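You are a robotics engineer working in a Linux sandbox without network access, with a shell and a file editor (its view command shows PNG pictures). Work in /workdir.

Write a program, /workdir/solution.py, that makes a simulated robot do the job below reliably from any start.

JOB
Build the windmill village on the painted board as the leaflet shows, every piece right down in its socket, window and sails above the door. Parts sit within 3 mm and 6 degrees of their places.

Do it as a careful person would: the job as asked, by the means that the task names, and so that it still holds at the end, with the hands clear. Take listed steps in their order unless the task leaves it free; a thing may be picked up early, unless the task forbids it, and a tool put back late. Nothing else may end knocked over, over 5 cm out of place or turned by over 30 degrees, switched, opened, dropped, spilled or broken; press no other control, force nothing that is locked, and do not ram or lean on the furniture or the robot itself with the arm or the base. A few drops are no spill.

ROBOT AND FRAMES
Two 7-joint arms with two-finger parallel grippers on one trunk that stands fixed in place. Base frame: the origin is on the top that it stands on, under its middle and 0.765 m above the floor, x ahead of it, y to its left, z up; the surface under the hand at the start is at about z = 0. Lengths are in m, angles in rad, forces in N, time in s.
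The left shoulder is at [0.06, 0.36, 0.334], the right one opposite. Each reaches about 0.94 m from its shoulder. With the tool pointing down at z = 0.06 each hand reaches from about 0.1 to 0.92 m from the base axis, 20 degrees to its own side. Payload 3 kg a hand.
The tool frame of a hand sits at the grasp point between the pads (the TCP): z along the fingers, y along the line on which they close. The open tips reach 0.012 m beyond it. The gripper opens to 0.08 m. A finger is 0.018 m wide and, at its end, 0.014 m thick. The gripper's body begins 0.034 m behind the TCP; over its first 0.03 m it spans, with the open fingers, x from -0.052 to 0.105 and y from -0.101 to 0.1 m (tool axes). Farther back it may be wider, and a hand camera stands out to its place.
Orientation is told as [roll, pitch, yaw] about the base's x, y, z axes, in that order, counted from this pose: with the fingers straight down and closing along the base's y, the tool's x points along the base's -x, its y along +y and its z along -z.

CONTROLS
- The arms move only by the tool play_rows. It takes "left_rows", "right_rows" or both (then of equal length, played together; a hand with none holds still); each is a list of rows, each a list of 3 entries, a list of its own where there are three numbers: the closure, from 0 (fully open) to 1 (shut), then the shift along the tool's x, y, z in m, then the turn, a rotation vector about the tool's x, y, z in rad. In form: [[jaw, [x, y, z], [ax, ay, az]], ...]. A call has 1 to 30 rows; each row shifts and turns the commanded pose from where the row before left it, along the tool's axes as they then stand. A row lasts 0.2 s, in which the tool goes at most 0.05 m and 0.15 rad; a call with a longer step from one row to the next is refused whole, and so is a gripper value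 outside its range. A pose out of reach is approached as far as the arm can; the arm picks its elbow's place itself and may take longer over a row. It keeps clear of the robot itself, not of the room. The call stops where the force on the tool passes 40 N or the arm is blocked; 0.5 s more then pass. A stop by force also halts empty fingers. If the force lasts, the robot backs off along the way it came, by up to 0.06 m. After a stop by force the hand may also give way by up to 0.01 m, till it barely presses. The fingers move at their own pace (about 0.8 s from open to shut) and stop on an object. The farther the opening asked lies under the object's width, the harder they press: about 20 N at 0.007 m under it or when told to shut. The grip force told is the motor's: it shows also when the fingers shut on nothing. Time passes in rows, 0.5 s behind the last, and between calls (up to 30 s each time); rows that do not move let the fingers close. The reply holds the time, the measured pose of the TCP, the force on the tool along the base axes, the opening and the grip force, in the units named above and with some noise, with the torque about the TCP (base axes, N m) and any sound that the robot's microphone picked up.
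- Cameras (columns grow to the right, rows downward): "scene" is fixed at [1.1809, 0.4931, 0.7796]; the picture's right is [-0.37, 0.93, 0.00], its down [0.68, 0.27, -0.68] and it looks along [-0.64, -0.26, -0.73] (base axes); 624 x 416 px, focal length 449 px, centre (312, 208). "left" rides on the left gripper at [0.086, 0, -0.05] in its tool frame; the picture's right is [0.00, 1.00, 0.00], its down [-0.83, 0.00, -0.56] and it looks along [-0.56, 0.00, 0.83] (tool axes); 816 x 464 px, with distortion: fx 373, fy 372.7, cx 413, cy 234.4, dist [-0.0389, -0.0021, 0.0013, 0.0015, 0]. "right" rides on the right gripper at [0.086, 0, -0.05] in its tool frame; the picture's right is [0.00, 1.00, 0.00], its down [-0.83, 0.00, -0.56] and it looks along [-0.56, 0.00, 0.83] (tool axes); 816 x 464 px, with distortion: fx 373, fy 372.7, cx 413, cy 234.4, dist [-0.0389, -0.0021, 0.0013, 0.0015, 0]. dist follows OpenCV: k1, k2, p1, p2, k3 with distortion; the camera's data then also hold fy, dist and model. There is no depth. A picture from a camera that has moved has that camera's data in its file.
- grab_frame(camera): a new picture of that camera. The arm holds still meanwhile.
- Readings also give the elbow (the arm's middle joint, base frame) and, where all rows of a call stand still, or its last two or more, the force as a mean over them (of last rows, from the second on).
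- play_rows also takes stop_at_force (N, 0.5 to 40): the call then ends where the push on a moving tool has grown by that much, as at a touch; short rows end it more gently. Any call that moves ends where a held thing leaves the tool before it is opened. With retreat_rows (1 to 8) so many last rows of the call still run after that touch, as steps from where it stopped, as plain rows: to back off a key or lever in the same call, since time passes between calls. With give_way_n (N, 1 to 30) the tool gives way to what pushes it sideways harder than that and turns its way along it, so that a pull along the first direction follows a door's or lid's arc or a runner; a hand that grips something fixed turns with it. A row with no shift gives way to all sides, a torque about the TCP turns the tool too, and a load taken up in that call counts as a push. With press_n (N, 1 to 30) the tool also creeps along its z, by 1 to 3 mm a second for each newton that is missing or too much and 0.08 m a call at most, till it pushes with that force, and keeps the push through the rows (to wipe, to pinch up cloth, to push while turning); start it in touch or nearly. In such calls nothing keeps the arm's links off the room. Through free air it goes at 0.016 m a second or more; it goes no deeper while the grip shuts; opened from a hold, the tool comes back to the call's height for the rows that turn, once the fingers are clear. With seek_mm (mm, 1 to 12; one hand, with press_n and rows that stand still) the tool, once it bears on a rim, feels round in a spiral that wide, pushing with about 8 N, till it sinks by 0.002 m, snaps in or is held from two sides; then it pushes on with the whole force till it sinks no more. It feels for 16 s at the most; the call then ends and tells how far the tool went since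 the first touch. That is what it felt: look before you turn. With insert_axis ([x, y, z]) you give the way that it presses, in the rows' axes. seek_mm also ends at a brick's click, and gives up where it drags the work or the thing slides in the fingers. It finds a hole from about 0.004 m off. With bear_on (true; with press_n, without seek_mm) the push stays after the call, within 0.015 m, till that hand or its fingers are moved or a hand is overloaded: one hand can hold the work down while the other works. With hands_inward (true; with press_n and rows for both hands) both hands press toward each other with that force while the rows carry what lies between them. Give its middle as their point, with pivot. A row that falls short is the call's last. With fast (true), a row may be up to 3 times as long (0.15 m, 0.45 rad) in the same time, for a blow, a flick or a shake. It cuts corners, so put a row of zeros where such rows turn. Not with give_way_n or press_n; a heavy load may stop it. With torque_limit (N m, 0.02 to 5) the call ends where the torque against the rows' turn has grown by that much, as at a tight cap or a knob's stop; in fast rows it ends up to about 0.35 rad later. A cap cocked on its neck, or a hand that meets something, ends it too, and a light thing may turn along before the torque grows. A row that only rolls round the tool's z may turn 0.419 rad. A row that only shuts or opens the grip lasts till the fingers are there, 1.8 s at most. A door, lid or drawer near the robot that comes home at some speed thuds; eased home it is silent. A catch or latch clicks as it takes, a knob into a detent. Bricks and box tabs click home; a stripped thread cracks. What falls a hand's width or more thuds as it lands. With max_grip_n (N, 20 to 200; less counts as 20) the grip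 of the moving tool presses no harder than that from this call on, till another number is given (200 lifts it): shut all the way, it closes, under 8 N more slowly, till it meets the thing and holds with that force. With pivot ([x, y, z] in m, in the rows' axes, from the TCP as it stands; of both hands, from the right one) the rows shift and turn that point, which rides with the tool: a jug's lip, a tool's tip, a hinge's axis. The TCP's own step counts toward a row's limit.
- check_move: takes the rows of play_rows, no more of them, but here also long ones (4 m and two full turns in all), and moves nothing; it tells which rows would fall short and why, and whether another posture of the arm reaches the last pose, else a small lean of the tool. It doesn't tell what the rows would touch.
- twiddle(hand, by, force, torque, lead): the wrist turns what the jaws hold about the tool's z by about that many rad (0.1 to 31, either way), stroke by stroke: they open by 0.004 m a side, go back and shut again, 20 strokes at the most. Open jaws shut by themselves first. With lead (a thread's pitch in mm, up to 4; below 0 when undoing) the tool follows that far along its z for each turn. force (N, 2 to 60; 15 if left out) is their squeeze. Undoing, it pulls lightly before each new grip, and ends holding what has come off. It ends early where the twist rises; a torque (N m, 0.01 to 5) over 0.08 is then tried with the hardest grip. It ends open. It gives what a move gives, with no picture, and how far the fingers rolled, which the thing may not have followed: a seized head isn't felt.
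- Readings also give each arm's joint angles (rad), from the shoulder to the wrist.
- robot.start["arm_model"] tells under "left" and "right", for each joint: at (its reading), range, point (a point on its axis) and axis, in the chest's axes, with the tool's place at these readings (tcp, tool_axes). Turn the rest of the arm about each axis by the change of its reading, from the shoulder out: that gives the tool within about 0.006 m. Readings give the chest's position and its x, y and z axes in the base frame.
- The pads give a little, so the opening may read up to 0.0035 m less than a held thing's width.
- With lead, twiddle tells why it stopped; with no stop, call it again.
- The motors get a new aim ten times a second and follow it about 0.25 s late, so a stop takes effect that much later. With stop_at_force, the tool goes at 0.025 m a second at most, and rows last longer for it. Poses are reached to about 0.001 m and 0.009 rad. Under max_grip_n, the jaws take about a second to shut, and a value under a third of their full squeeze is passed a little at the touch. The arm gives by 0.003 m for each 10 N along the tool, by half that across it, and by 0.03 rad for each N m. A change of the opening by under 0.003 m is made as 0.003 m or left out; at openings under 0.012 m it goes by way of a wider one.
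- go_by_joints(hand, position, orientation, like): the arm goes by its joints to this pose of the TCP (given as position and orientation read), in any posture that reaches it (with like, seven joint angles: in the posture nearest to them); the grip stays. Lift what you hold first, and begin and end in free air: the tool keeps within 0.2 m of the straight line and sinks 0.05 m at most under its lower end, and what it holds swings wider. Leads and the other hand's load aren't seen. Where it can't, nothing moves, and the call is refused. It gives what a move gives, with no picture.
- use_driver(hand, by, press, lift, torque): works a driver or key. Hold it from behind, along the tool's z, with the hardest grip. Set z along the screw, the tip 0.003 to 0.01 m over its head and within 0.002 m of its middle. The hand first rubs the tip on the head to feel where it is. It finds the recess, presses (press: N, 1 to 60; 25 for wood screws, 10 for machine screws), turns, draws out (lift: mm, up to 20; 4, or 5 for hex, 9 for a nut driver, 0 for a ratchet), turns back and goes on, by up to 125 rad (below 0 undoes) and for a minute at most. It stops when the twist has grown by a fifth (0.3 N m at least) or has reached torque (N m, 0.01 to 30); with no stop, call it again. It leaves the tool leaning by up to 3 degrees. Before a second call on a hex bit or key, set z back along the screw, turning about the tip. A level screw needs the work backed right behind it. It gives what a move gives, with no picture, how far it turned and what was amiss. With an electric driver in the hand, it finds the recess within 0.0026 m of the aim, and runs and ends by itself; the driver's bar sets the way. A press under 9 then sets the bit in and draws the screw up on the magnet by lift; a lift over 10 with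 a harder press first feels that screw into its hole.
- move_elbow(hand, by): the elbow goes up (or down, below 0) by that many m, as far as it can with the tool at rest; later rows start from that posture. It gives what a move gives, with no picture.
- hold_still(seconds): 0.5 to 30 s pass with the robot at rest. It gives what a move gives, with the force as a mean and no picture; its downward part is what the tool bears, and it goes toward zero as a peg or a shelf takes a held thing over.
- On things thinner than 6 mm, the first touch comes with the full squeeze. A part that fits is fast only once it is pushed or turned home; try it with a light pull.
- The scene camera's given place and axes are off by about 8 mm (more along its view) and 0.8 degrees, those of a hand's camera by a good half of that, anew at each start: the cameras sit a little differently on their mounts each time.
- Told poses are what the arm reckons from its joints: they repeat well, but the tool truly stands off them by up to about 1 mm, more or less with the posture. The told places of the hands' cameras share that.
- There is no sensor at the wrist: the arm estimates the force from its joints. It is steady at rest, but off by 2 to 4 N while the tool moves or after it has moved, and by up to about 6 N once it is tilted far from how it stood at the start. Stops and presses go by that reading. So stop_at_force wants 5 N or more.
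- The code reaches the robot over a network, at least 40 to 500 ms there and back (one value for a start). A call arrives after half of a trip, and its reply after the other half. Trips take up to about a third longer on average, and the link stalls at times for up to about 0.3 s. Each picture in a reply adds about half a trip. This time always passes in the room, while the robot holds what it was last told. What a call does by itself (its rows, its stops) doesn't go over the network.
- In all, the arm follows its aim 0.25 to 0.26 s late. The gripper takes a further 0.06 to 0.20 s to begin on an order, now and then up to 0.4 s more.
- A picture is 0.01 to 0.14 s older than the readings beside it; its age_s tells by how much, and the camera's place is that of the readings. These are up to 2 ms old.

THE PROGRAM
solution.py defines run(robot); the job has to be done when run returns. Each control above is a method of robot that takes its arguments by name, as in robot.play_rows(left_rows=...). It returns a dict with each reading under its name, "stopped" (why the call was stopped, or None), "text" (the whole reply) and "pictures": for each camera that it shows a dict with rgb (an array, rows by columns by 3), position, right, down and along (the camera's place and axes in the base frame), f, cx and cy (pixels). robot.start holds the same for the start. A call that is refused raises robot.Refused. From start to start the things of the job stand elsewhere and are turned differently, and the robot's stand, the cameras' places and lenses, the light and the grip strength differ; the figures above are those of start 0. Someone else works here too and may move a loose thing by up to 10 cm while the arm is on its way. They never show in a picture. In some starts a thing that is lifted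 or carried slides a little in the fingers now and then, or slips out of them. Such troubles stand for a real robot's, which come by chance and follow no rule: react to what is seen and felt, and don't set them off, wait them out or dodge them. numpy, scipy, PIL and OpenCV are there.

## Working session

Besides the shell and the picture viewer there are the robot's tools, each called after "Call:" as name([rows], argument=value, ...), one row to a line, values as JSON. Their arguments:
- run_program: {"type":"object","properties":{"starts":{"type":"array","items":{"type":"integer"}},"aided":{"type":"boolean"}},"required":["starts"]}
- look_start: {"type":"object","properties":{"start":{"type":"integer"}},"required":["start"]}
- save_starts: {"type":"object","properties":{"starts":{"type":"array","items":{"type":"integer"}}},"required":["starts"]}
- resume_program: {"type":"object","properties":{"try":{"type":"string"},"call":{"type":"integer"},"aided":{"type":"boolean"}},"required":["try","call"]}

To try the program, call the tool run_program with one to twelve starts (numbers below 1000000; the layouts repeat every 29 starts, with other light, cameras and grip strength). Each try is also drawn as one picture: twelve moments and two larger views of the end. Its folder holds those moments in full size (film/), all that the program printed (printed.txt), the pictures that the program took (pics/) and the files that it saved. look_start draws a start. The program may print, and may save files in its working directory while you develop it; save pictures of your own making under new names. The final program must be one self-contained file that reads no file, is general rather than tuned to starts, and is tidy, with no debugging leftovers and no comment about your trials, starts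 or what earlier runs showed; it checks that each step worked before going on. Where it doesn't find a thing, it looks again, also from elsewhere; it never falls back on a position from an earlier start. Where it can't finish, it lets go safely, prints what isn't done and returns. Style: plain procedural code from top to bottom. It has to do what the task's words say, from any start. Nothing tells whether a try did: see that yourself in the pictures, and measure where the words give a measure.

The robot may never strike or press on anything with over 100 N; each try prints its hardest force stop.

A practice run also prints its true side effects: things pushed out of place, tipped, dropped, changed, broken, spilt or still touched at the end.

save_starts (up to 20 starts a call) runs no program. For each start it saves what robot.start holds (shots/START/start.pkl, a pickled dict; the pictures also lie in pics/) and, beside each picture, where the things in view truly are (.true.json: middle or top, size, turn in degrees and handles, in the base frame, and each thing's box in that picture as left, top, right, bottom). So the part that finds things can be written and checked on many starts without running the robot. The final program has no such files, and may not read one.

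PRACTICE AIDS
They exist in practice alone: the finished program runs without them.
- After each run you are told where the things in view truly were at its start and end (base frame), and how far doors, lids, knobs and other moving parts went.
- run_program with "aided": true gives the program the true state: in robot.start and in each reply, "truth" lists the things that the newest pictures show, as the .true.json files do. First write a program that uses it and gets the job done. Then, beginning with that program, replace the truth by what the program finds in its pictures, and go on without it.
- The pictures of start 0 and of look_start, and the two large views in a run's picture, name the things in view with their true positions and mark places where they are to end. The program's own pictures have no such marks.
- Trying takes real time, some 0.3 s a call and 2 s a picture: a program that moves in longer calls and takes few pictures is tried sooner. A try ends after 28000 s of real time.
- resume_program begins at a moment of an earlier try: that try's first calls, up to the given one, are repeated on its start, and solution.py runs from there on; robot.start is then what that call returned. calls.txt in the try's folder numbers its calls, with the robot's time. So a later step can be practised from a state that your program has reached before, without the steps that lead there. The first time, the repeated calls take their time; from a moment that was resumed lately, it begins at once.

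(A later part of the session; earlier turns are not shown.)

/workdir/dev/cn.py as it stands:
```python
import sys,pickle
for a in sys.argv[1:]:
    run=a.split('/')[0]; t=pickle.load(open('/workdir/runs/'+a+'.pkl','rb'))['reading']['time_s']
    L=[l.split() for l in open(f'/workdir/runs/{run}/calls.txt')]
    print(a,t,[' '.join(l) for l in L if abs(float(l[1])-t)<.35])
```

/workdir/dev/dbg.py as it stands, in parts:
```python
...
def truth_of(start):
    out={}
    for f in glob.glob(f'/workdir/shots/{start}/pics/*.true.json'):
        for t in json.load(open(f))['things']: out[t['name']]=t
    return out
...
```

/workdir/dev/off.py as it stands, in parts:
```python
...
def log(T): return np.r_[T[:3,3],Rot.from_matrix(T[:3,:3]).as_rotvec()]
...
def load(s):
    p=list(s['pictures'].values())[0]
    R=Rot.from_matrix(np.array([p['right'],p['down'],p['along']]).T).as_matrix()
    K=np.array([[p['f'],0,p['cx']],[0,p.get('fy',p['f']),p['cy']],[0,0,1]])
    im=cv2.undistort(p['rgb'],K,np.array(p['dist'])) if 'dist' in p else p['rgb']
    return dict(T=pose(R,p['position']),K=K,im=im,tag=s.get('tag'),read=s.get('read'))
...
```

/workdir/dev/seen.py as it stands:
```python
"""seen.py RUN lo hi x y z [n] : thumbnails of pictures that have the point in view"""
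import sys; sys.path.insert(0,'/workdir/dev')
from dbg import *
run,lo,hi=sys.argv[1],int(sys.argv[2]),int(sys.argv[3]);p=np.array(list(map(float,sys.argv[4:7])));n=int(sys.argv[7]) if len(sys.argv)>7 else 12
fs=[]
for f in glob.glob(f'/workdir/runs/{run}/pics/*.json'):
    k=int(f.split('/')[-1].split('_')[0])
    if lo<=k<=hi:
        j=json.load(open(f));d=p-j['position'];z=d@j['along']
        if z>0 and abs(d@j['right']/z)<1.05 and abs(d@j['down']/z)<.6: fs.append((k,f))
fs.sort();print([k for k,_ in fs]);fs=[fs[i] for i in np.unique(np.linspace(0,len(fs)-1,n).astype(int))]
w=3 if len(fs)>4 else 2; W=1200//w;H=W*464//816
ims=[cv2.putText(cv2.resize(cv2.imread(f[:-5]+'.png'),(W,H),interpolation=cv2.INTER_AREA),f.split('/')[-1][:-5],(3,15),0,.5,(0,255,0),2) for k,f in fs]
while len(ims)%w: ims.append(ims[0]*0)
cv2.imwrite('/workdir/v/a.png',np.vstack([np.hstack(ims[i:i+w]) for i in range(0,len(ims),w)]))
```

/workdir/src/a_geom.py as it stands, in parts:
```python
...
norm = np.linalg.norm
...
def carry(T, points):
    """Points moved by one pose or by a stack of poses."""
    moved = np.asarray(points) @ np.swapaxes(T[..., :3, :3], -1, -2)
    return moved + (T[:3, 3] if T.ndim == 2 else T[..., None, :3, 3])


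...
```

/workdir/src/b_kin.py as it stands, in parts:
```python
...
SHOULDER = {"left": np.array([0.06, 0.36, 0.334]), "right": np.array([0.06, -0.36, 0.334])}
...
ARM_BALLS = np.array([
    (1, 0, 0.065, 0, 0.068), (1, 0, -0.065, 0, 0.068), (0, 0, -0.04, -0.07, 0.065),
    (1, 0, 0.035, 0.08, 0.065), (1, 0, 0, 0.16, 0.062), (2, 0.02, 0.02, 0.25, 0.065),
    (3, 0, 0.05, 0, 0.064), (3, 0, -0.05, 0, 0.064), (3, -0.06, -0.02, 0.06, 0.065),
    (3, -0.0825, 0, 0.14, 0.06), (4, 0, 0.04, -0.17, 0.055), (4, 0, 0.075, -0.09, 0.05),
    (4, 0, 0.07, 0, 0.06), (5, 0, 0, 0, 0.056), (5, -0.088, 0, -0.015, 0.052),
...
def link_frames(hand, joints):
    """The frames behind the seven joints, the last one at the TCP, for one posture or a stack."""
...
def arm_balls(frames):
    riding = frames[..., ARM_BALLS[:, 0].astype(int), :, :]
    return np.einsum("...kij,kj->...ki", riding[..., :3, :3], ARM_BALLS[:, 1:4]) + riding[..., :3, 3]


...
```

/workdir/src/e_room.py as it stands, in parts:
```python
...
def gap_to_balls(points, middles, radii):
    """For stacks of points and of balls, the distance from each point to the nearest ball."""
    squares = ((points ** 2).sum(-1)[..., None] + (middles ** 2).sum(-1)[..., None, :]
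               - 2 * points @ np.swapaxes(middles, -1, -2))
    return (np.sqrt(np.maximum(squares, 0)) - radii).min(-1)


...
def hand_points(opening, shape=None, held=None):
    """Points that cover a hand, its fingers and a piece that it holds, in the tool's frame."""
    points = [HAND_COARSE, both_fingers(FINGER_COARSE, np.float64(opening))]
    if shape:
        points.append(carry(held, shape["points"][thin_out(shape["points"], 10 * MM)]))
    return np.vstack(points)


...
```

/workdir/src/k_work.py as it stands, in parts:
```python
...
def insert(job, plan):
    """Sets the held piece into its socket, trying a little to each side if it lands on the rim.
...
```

View /workdir/v/a.png

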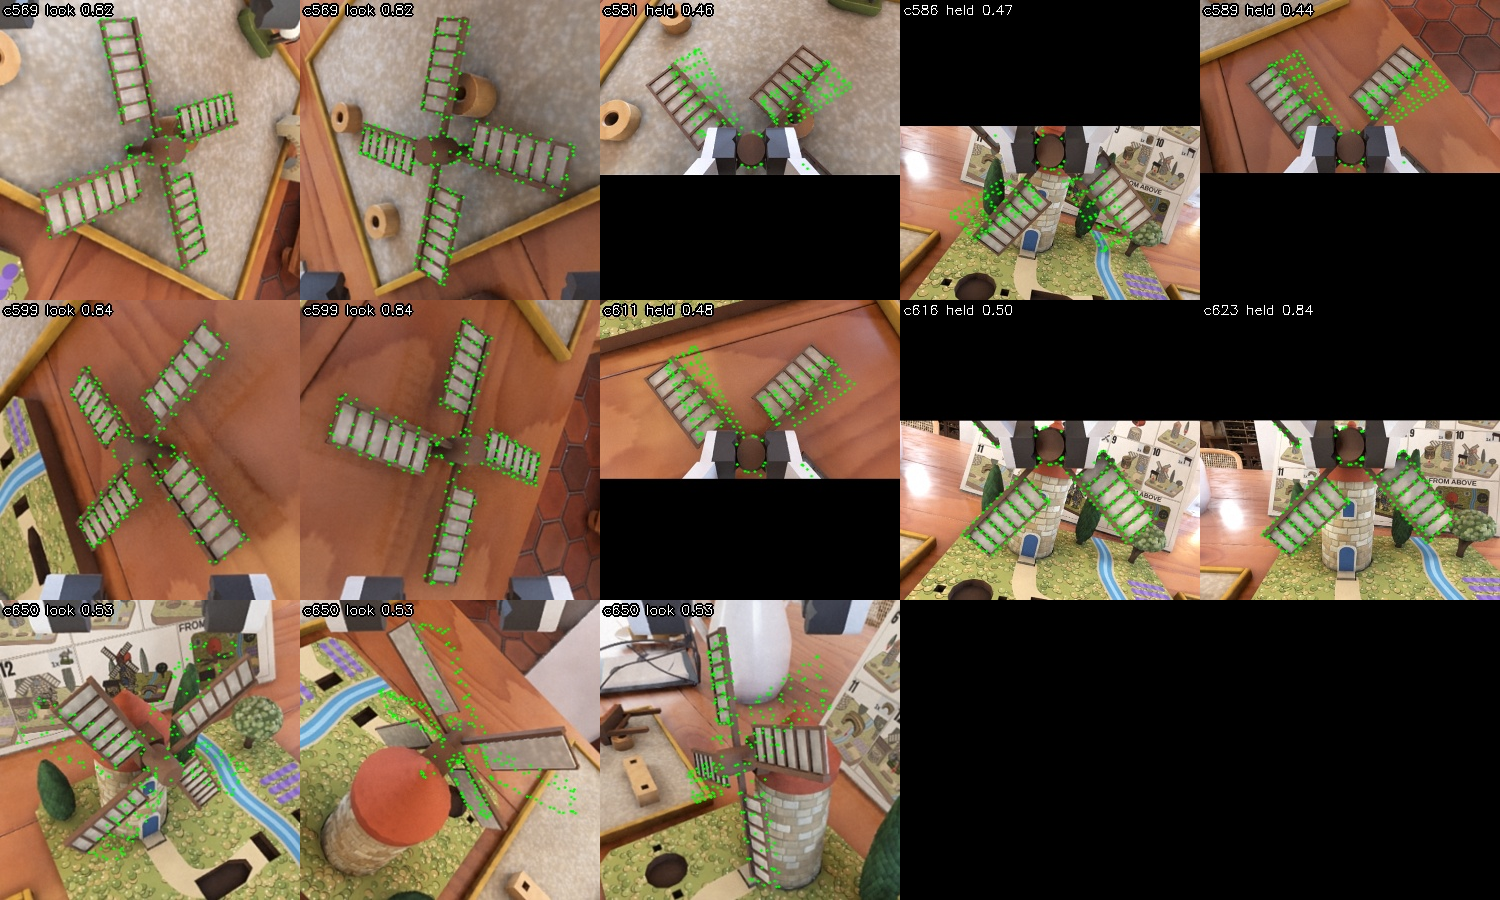

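```bash
cd /workdir && sed -n '/^def sail_cross/,/^def stone_well/p' src/c_models.py; sed -n '/^def best_fit/,/^def [a-z_]*(/p' src/d_fit.py; grep -h -A3 "plan . sail" runs/*/log.txt | cut -c1-110 | grep -v "^--\|roof"; python3 dev/seen.py 020_start59 660 690 0.595 0.17 0.12 6
```

```text
def sail_cross():
    solids = [solid(lathe([(2, 0), (3.5, 2.5), (3.5, 23)], 12), "wood"), solid(lathe([(8, 23), (8, 45)], 16), "wood")]
    blade = [(box((6, 74), (-1.4, 1.4), (29.2, 33.2)), "wood"), (box((20.2, 73.8), (19.6, 21.2), (29.6, 31.6)), "wood"),
             (box((21, 73), (1.4, 19.6), (29.3, 29.9)), "canvas")]
    blade += [(box((x - 0.8, x + 0.8), (1.4, 19.6), (29.6, 31.6)), "wood") for x in np.linspace(21, 73, 7)]
    return solids + [solid(part @ turns(2, a * DEG).T, colour) for a in (45, 135, 225, 315) for part, colour in blade]


def stone_well():
def best_fit(shape, views, prior, others, chance, starts, guesses=()):
    """The best of fits that begin at the guesses, round the expected pose and round the best so far: (pose, score)."""
    def fit(start):
        T, edges = fit_edges(shape, start, views, prior, others)
        score = 0.75 * edges + 0.25 * colour_match(shape, T, views, others)[0]
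        return score - 0.004 * ((departure(prior, T) / prior["spread"]) ** 2).sum(), T, score

    fits = [fit(start) for start in (prior["pose"], *guesses)]
    for k in range(1, starts):
        nudge = prior["frame"] @ motion(chance.normal(0, prior["spread"])) @ inv(prior["frame"])
        fits.append(fit(nudge @ (prior["pose"] if k % 3 else max(fits, key=lambda each: each[0])[1])))
    return max(fits, key=lambda each: each[0])[1:]


def find_patch(image, patch, corner, reach):
 703 c774   plan l sail cross w 16 at [ 2.3  0.6 42.8] tilts 53 32
 704 c775    REFUSED go_by_joints it found no way there; nothing moved
 706 c776    REFUSED go_by_joints it found no way there; nothing moved
 707 c777    REFUSED go_by_joints it found no way there; nothing moved
 714 c783   plan l sail cross w 16 at [ 0.   5.2 47.7] tilts 38 44
 729 c799    held True 0.66 0.66 d -0.1 0.1 -0.1 0.1 -0.1 -0.8 w 14.4
 741 c804    held True 0.64 0.63 d -0.3 -0.5 -0.3 -0.9 -0.2 -0.7 w 14.4
 775 c832    release at -0.3 0.5 -4.1 0.1 -0.3 0.7
 785 c840   plan l sail cross w 16 at [-1.3  5.  44. ] tilts 26 25
 800 c856    held True 0.51 0.52 d 0.2 0.0 0.2 -0.4 -1.0 -0.7 w 15.2
 828 c871    held True 0.49 0.52 d 0.2 -0.1 -0.2 0.4 -0.0 1.0 w 15.2
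 828 c871    release at 0.4 0.6 -5.4 0.0 -1.0 -1.3
 841 c881   plan l sail cross w 16 at [-1.3  5.  44. ] tilts 27 25
 857 c894    held True 0.51 0.51 d 0.2 0.1 -0.0 -1.0 -1.1 -1.0 w 15.2
 868 c903    held True 0.51 0.51 d -0.1 0.2 0.2 0.6 -0.4 1.0 w 15.2
 872 c907    held True 0.51 0.49 d -0.2 -0.0 -0.2 0.2 -0.0 0.6 w 15.2
 897 c920   plan l sail cross w 16 at [-1.3  5.  44. ] tilts 30 25
 912 c933    held True 0.52 0.53 d 0.4 -0.4 0.0 -0.7 -0.5 0.1 w 15.2
 920 c938    held True 0.50 0.52 d -0.3 0.2 -0.2 0.3 -0.2 0.5 w 15.2
 955 c958    held True 0.52 0.53 d 0.1 -0.1 0.1 0.3 -0.2 0.6 w 15.2
 966 c966   plan l sail cross w 16 at [-1.3  5.  44. ] tilts 30 25
 979 c980    held True 0.52 0.53 d 0.1 -0.1 0.0 0.1 -0.6 0.2 w 15.2
 988 c985    held True 0.51 0.52 d 0.1 -0.1 -0.1 0.4 -0.3 0.9 w 15.2
1005 c990 TIME LIMIT
 474 c774   plan l sail cross w 16 at [ 0.  6. 47.] tilts 45 36
 490 c789    held True 0.83 0.83 d -0.5 0.3 -0.7 1.1 1.1 0.7 w 15.2
 960 c556   plan l sail cross w 16 at [-2.3 -0.6 42.8] tilts 52 31
 973 c569    held False 0.41 0.49 d -2.6 -0.6 3.7 4.7 0.1 -5.0 w 15.1
 985 c574    held True 0.69 0.85 d 1.6 1.2 -3.1 1.8 1.4 -0.4 w 15.1
1074 c610   plan l sail cross w 16 at [-1.2  4.6 44.7] tilts 52 31
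1088 c625    held False 0.48 0.49 d -0.3 -0.1 -0.4 1.1 -0.5 -0.6 w 14.7
1099 c630    held True 0.51 0.82 d -1.1 -0.2 -0.5 3.3 4.9 -4.7 w 14.7
 991 c582   plan l sail cross w 16 at [-0.7  2.5 42.5] tilts 60 25
1007 c597    held False 0.44 0.51 d -0.2 0.0 1.2 2.8 -3.4 -3.0 w 14.8
1017 c602    held False 0.51 0.53 d 0.1 -0.1 -0.1 0.6 0.2 -0.5 w 14.8
1017 c602   INSERT FAILED
1040 c615   plan l sail cross w 16 at [ 0.  6. 47.] tilts 20 35
1065 c633    board True -1.3 1.0 0.2 0.1 0.1 0.0
1038 c569   plan l sail cross w 16 at [-0.7  2.5 42.5] tilts 60 25
1051 c581    held False 0.46 0.48 d -0.0 -0.0 0.2 0.5 -1.2 -0.0 w 15.0
1062 c586    held False 0.47 0.51 d -0.2 0.0 -0.2 0.1 -0.5 -0.3 w 15.0
1062 c586   INSERT FAILED
1087 c599   plan l sail cross w 16 at [-2.3 -0.6 42.8] tilts 53 32
1101 c611    held False 0.48 0.52 d -0.3 -0.1 0.2 0.7 -3.0 -0.6 w 14.9
1112 c616    held True 0.50 0.84 d -0.3 0.1 -0.3 9.5 2.8 -6.6 w 14.9
1952 c1059   plan r sail cross w 16 at [-2.3 -0.6 42.8] tilts 52 31
1965 c1071    held False 0.39 0.48 d 0.7 -0.1 -2.0 4.8 -3.3 -1.7 w 14.8
1983 c1081    held True 0.51 0.81 d -0.2 0.6 2.3 7.6 3.5 -6.1 w 14.8
2043 c1123   plan r sail cross w 16 at [-2.5 -0.7 42.5] tilts 23 25
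2061 c1136    held True 0.45 0.53 d -2.4 -0.2 0.6 2.0 -1.4 -1.0 w 14.8
2072 c1142    held True 0.50 0.58 d 1.0 0.0 -0.7 4.9 0.7 -4.0 w 14.8
2081 c1149    held True 0.60 0.64 d -1.7 0.5 4.5 4.5 1.8 -2.3 w 14.8
[678, 685, 688]
```

View /workdir/v/a.png

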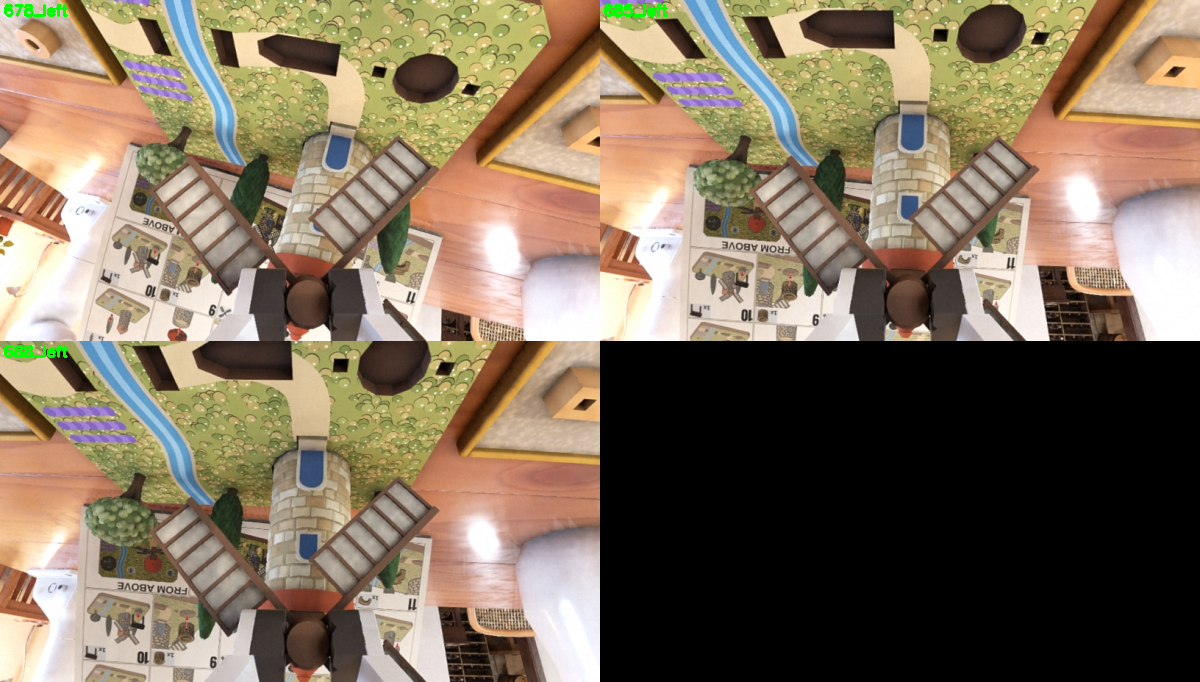

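```bash
cd /workdir
awk '{c=substr($2,2)+0} c>=1210 && c<=1525' runs/020_start59/log.txt | cut -c1-130; awk '{c=substr($2,2)+0} c>=1831 && c<=1912' runs/020_start65/log.txt | cut -c1-130;  awk '{c=substr($2,2)+0} c>=1147 && c<=1362' runs/020_start46/log.txt | cut -c1-130; python3 - <<'EOF'
import glob,json
import numpy as np
print([(k,round(j['position'][2],2)) for k,j in sorted((int(f.split('/')[-1].split('_')[0]),json.load(open(f))) for f in glob.glob('/workdir/runs/020_start59/pics/1[3]*.json'))])
EOF
```

```text
2133 c1210  look l stone bridge True 0.77 2 mid [490.8 227.7  26.2] tilt 1  err 0.7 0.7 0.6
2133 c1210 == donkey
2142 c1217  look l donkey True 0.80 2 mid [184.9 364.7  37.2] tilt 0  
2146 c1217   plan l rest [548.3 386.4] t0 w 49 at [ 5.   2.4 39.8] tilts 53 52
2185 c1244  look l donkey True 0.79 2 mid [548.5 383.5  28.9] tilt 0  
2186 c1244   plan l donkey w 49 at [ 6.6 -4.3 45.2] tilts 32 33
2201 c1256   PICK FAILED fit 0.82
2215 c1265  look l donkey False 0.35 3 mid [549.3 384.2  31.9] tilt 2  
2285 c1310 recognise 3 scans; missing ['sail cross']
2298 c1316  look l donkey True 0.76 2 mid [564.8 389.   28.8] tilt 1  
2299 c1316   plan l donkey w 49 at [ 5.9 -2.6 43.3] tilts 28 28
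2319 c1333   PICK FAILED fit 0.74
2335 c1343  look l donkey False 0.39 3 mid [567.8 383.5  32. ] tilt 8  
2401 c1388 recognise 3 scans; missing ['sail cross']
2414 c1394  look l donkey True 0.80 2 mid [578.5 376.5  28.9] tilt 0  
2415 c1394   plan l donkey w 49 at [ 5.9 -2.6 43.3] tilts 28 28
2433 c1407   PICK FAILED fit 0.77
2446 c1416  look l donkey False 0.36 3 mid [576.5 374.4  24.4] tilt 3  
2510 c1461 recognise 3 scans; missing ['sail cross']
2522 c1467  look l donkey True 0.80 2 mid [563.2 387.3  10.4] tilt 87  
2523 c1467   plan l donkey w 49 at [ 5.  -7.9 41.3] tilts 20 68
2579 c1507    touch [ 0.2 -0.4 -0.2]
2583 c1509    release at -0.4 -0.5 -0.2 0.0 0.5 0.0
2605 c1523  look l donkey True 0.68 3 mid [555.9 233.9  39. ] tilt 0  err 0.5 -0.3 0.3
2605 c1523 == tower foot
3163 c1831  look r stone bridge True 0.80 2 mid [635.4 -90.6  26.7] tilt 1  err 0.5 0.3 0.9
3163 c1831 == donkey
3171 c1838  look r donkey True 0.80 2 mid [588.1 179.4  18.9] tilt 88  
3172 c1838   plan r rest [ 728.  -133.7] t15 w 49 at [ 5.  -8.4 39.1] tilts 5 68
3210 c1867  look r donkey True 0.80 2 mid [ 731.  -133.7   29.4] tilt 0  
3211 c1867   plan r donkey w 49 at [ 5.  -3.3 45.9] tilts 22 23
3248 c1898    touch [ 0.  -0.1 -0.6]
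3251 c1900    release at -0.2 0.5 -0.3 0.8 -0.1 -0.1
3268 c1912  look r donkey True 0.65 3 mid [ 642.4 -157.7   39.1] tilt 0  err 0.7 -0.2 0.5
3268 c1912 == tower foot
1918 c1147 TIME LIMIT
1918 c1147 GAVE UP stone bridge
1918 c1147 == donkey
1928 c1154  look l donkey True 0.81 2 mid [418.  402.8  18.9] tilt 87  
1930 c1154   plan l rest [569.8 382.5] t0 w 49 at [ 5.   6.7 43.2] tilts 35 52
1973 c1184  look l donkey True 0.80 2 mid [573.  381.4  29.5] tilt 0  
1974 c1184   plan l donkey w 49 at [ 5.9 -2.6 43.3] tilts 28 27
1990 c1199   PICK FAILED fit 0.76
2003 c1209  look l donkey False 0.33 3 mid [573.8 389.8  25. ] tilt 6  
2066 c1254 recognise 3 scans; missing ['stone bridge']
2079 c1260  look l donkey True 0.80 2 mid [576.7 400.7  29.2] tilt 0  
2080 c1260   plan l donkey w 49 at [ 5.9 -2.6 43.3] tilts 28 27
2097 c1276   PICK FAILED fit 0.76
2112 c1287  look l donkey False 0.43 3 mid [574.1 407.3  26.7] tilt 3  
2173 c1332 recognise 3 scans; missing []
2185 c1338  look l donkey True 0.77 2 mid [571.1 411.   29.1] tilt 0  
2186 c1338   plan l donkey w 49 at [ 5.9 -2.6 43.3] tilts 28 27
2200 c1350    STOP play_rows stopped in row 1 (left hand): the force on the tool passed its limit at 40 N (the readings are from a
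2202 c1352   PICK FAILED fit 0.76
2216 c1362  look l donkey False 0.31 3 mid [570.8 405.8  26.5] tilt 7  
[(133, 0.32), (136, 0.32), (139, 0.32), (1301, 0.18), (1307, 0.19), (1312, 0.15), (1315, 0.15), (1319, 0.17), (1327, 0.15), (1330, 0.15), (1335, 0.17), (1340, 0.13), (1346, 0.15), (1349, 0.15), (1353, 0.15), (1356, 0.3), (1359, 0.3), (1362, 0.3), (1365, 0.3), (1368, 0.3), (1371, 0.3), (1374, 0.3), (1377, 0.3), (1380, 0.3), (1383, 0.3), (1386, 0.3), (1389, 0.3), (1392, 0.3), (1395, 0.3), (1398, 0.3)]
```

```bash
cd /workdir && awk '{c=substr($2,2)+0} c>=972 && c<=1210' runs/020_start59/log.txt | cut -c1-190; awk '{c=substr($2,2)+0} c>=796 && c<=806 || c>=1032 && c<=1100' runs/020_start51/log.txt | cut -c1-190;  python3 dev/seen.py 020_start59 1058 1125 0.88 0.21 0.03 9
```

```text
1740 c972  look l stone well True 0.91 2 mid [631.  230.7  25.9] tilt 0  err 0.8 -0.3 0.1
1740 c972 == well roof
1752 c979  look l well roof True 0.85 2 mid [870.6 200.7  26.8] tilt 100  
1754 c979   plan l rest [604.4 383.3] t90 w 6 at [-25.   -2.9  27.2] tilts 5 15
1771 c991   PICK FAILED fit 0.83
1785 c999  look l well roof True 0.85 2 mid [870.8 200.9  26.8] tilt 100  
1786 c999   plan l rest [604.4 383.3] t90 w 6 at [-25.   -2.9  27.2] tilts 5 15
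1802 c1010   PICK FAILED fit 0.82
1813 c1017  look l well roof True 0.85 2 mid [871.  200.9  26.7] tilt 100  
1815 c1017   plan l rest [599.3 401. ] t82 w 58 at [ -1.5 -13.6  58.4] tilts 16 22
1833 c1032    held True 0.64 0.73 d -3.3 0.2 0.5 -1.6 0.9 -0.7 w 59.2
1843 c1036    held True 0.71 0.77 d 2.6 0.3 -0.5 -1.3 -0.2 -2.0 w 59.2
1864 c1049  look l well roof False 0.58 3 mid [562.1 385.1  16.4] tilt 79  
1931 c1094 recognise 3 scans; missing ['sail cross']
1943 c1100  look l well roof True 0.82 2 mid [564.8 385.8  10.1] tilt 77  
1943 c1100   plan l well roof w 58 at [-0.   1.8 64.4] tilts 39 38
1996 c1133    touch [-0.1 -0.5  0.1]
2033 c1156    release at -0.5 -0.2 1.3 0.1 -0.1 179.9
2049 c1164  look l well roof True 0.79 2 mid [631.8 232.1  46.2] tilt 1  err 0.4 0.3 0.6
2049 c1164 == stone bridge
2061 c1171  look l stone bridge True 0.77 2 mid [243.7 472.2  21.2] tilt 10  
2063 c1171   plan l stone bridge w 60 at [-0.  0. 25.] tilts 10 0
2083 c1185    REFUSED go_by_joints it found no way there; nothing [-0.14, 0.35, -0.63, 2.66, -2.55, -0.44, 1.21] [-0.14, 0.03, 0.04, 2.38, -1.23, 0.31, -0.36]
2083 c1185    REFUSED go_by_joints it found no way there; nothing [-0.14, 0.35, -0.63, 2.66, -2.55, -0.44, 1.21] [-0.14, 0.19, -0.3, 2.52, -1.89, -0.06, 0.42]
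2114 c1199    touch [-0.2  0.5  1.4]
2118 c1201    release at -0.5 0.7 1.7 -0.1 -0.4 179.4
2133 c1210  look l stone bridge True 0.77 2 mid [490.8 227.7  26.2] tilt 1  err 0.7 0.7 0.6
2133 c1210 == donkey
1331 c796  look l well roof True 0.84 2 mid [633.2 230.   47.1] tilt 0  err 0.7 0.2 0.4
1331 c796 == stone bridge
1341 c803  look l stone bridge True 0.77 2 mid [176.6 299.3  21.9] tilt 9  
1346 c803   plan l rest [551.4 383.1] t7 w 24 at [-2.6 -0.  26.5] tilts 51 52
1348 c804    REFUSED go_by_joints it found no way there; nothing [-0.17, -0.07, 0.59, 2.96, 0.12, 0.88, 1.81] [0.36, 0.06, -0.1, 2.98, 0.25, 0.99, 0.02]
1350 c805    REFUSED go_by_joints it found no way there; nothing [-0.18, -0.01, 0.52, 2.97, 0.19, 0.94, 0.91] [0.36, 0.06, -0.1, 2.98, 0.25, 0.99, 0.02]
1351 c806    REFUSED go_by_joints it found no way there; nothing [-0.2, 0.02, 0.49, 2.97, 0.21, 0.96, 0.47] [0.36, 0.06, -0.1, 2.98, 0.25, 0.99, 0.02]
1931 c1032 TIME LIMIT
1931 c1032 GAVE UP stone bridge
1931 c1032 == donkey
1939 c1038  look l donkey True 0.77 2 mid [168.2 415.7  21.2] tilt 67  
1942 c1038   plan l rest [552.5 380.4] t0 w 49 at [ 5.  -2.2 46.2] tilts 52 15
1945 c1040   approach True refused 0 no-clear 2
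1957 c1053   PICK FAILED fit 0.80
1970 c1063  look l donkey False 0.42 3 mid [165.5 416.9  19.3] tilt 56  
2014 c1093 recognise 2 scans; missing []
2027 c1099  look l donkey True 0.78 2 mid [143.3 426.2  14.2] tilt 81  
2028 c1099   NO PLAN left donkey
[1068, 1072, 1078, 1087, 1091, 1097, 1105, 1108]
```

View /workdir/v/a.png

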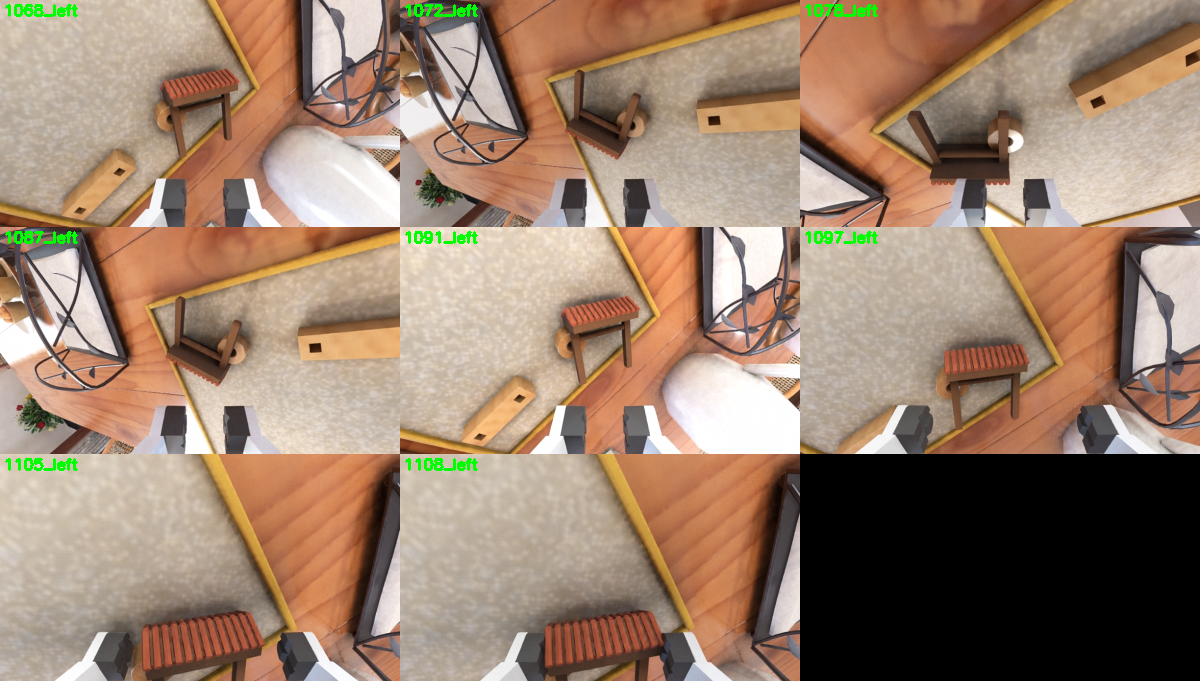

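```bash
cd /workdir && cat > dev/t1.py <<'EOF'
import sys; sys.path.insert(0,'/workdir/dev')
from dbg import *
import re
L=open('/workdir/runs/020_start51/log.txt').read().split('\n')
S=SHOULDER['left']
def desc(q):
    fr=link_frames('left',np.array([q]));b=arm_balls(fr);R=ARM_BALLS[:,4];w=carry(fr[0,6],hand_points(.04))
    g=(norm(w[:,:2]-S[:2],axis=1)-np.interp(w[:,2],(0,.14,.33,.4),(.076,.057,.057,-.1))).min()
    g3=(gap_to_balls(b[:,11:],b[:,:4],R[:4])-R[11:]).min()
    g4=(norm(b[0,12:,:2]-S[:2],axis=1)-R[12:]-np.interp(b[0,12:,2],(0,.14,.33,.4),(.076,.057,.057,-.1))).min()
    return '%s tcp %s hand %d wr-sh %d wr-ped %d'%(np.array(q),(fr[0,6,:3,3]*1000).round(),g*1000,g3*1000,g4*1000)
for i,l in enumerate(L):
    if 'TRAVEL FAILED' in l and 'REFUSED' in L[i-1]:
        a,b=[eval(x) for x in re.findall(r'\[[^\]]*\]',L[i-1])]
        print('ok ',desc(a));print('NO ',desc(b))
for s in list(range(29)):
    if s==10: s=39
    o=[(n.split()[-1],round(norm(np.array(t['centre'][:2])-S[:2])*1000),round(np.degrees(np.arctan2(t['centre'][1]-S[1],t['centre'][0]-S[0]))),t['yaw'],t['tilt']) for n,t in truth_of(s).items() if norm(np.array(t['centre'][:2])-S[:2])<.2]
    if o: print(s,o)
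EOF
python3 dev/t1.py
```

```text
ok  [0.16 0.02 0.1  2.97 0.25 1.03 0.03] tcp [176. 295.  82.] hand 40 wr-sh 87 wr-ped 104
NO  [ 0.26  0.03 -0.    2.97  0.25  1.02  0.03] tcp [176. 296.  80.] hand 39 wr-sh 81 wr-ped 104
ok  [0.14 0.15 0.08 2.87 0.21 1.11 0.03] tcp [186. 298.  76.] hand 48 wr-sh 118 wr-ped 135
NO  [0.21 0.16 0.02 2.89 0.22 1.11 0.02] tcp [172. 300.  75.] hand 34 wr-sh 108 wr-ped 126
ok  [ 0.03  0.36  0.57  2.73  2.78 -0.48  1.05] tcp [192. 289.  71.] hand 56 wr-sh 80 wr-ped 94
NO  [ 0.08  0.38  0.53  2.74  2.82 -0.53  1.03] tcp [172. 297.  77.] hand 36 wr-sh 72 wr-ped 84
ok  [-1.57  1.31  1.61  2.88 -0.91  1.7  -1.73] tcp [215. 280. 142.] hand 89 wr-sh 75 wr-ped 157
NO  [-1.58  1.31  1.61  2.89 -0.93  1.7  -1.74] tcp [215. 283. 139.] hand 88 wr-sh 72 wr-ped 154
ok  [-1.68  1.16  1.43  2.82 -1.08  1.44  0.67] tcp [271. 317.  85.] hand 100 wr-sh 95 wr-ped 166
NO  [-1.67  1.16  1.42  2.84 -1.09  1.45  0.76] tcp [260. 314.  83.] hand 92 wr-sh 88 wr-ped 159
ok  [0.12 0.06 0.13 2.97 0.23 0.99 0.04] tcp [175. 299.  73.] hand 36 wr-sh 91 wr-ped 103
NO  [ 0.36  0.06 -0.1   2.98  0.25  0.99  0.02] tcp [169. 301.  72.] hand 31 wr-sh 72 wr-ped 99
ok  [ 0.54  0.97  0.84  1.79 -0.16  0.65 -1.99] tcp [ 176. -290.   76.] hand 490 wr-sh 380 wr-ped 449
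NO  [ 0.56  0.97  0.83  1.79 -0.16  0.63 -1.99] tcp [ 170. -293.   74.] hand 491 wr-sh 380 wr-ped 449
ok  [0.69 0.92 0.64 1.66 0.3  0.89 0.81] tcp [ 183. -286.   76.] hand 492 wr-sh 370 wr-ped 456
NO  [0.68 0.94 0.67 1.66 0.29 0.88 0.81] tcp [ 172. -289.   75.] hand 493 wr-sh 372 wr-ped 455
ok  [ 0.59  0.92  0.79  1.83 -0.33  0.51 -1.82] tcp [ 182. -301.   78.] hand 491 wr-sh 382 wr-ped 440
NO  [ 0.62  0.9   0.77  1.83 -0.28  0.52 -1.84] tcp [ 175. -301.   79.] hand 492 wr-sh 379 wr-ped 441
ok  [0.98 1.01 0.26 1.31 0.69 1.39 0.82] tcp [ 180. -299.   84.] hand 515 wr-sh 389 wr-ped 504
NO  [1.05 1.02 0.17 1.3  0.77 1.41 0.8 ] tcp [ 174. -299.   72.] hand 513 wr-sh 385 wr-ped 501
ok  [ 0.56  0.93  0.82  1.8  -0.17  0.63 -1.99] tcp [ 180. -293.   84.] hand 494 wr-sh 379 wr-ped 448
NO  [ 0.57  0.96  0.82  1.79 -0.16  0.62 -1.98] tcp [ 172. -295.   75.] hand 493 wr-sh 380 wr-ped 449
ok  [ 0.54  1.01  0.85  1.72 -0.08  0.71 -2.09] tcp [ 181. -301.   81.] hand 503 wr-sh 386 wr-ped 461
NO  [ 0.54  1.02  0.85  1.72 -0.06  0.72 -2.1 ] tcp [ 177. -298.   77.] hand 499 wr-sh 385 wr-ped 459
0 [('bridge', 182, 37, 46.0, 10)]
1 [('donkey', 126, 2, -92.0, 0)]
2 [('bridge', 167, 23, -90.0, 0)]
3 [('bridge', 153, 1, 101.0, 0)]
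4 [('bridge', 141, -22, 55.0, 0)]
5 [('bridge', 118, 37, 172.0, 10), ('donkey', 162, -18, -80.0, 0)]
6 [('bridge', 125, 15, 79.0, 0)]
8 [('bridge', 163, -34, -97.0, 0), ('donkey', 124, -9, -69.0, 0)]
9 [('bridge', 192, 21, -166.0, 0)]
39 [('bridge', 140, 21, -75.0, 0), ('donkey', 159, -25, -159.0, 0)]
11 [('cross', 181, -20, -27.0, 0)]
12 [('bridge', 128, 49, 103.0, 0)]
13 [('bridge', 192, 21, -166.0, 0)]
14 [('bridge', 192, 21, -166.0, 0)]
15 [('bridge', 145, 29, 83.0, 0), ('donkey', 152, -25, 1.0, 0)]
16 [('bridge', 140, 6, -51.0, 0)]
17 [('bridge', 160, -5, -164.0, 90)]
18 [('bridge', 125, -34, -164.0, 10), ('donkey', 162, 26, -90.0, 0)]
19 [('bridge', 124, 23, 18.0, 10), ('donkey', 153, -13, 83.0, 0)]
21 [('bridge', 148, 15, -1.0, 0)]
22 [('bridge', 131, -27, -180.0, 10), ('donkey', 121, 27, -85.0, 67)]
23 [('bridge', 186, 32, 91.0, 10), ('donkey', 137, -18, -28.0, 0)]
24 [('bridge', 138, 9, -83.0, 0)]
25 [('bridge', 147, -25, -116.0, 0)]
26 [('cross', 197, -19, 98.0, 0), ('bridge', 168, 26, 99.0, 0)]
27 [('bridge', 150, 22, -65.0, 0)]
28 [('bridge', 164, -29, 25.0, 0)]
```

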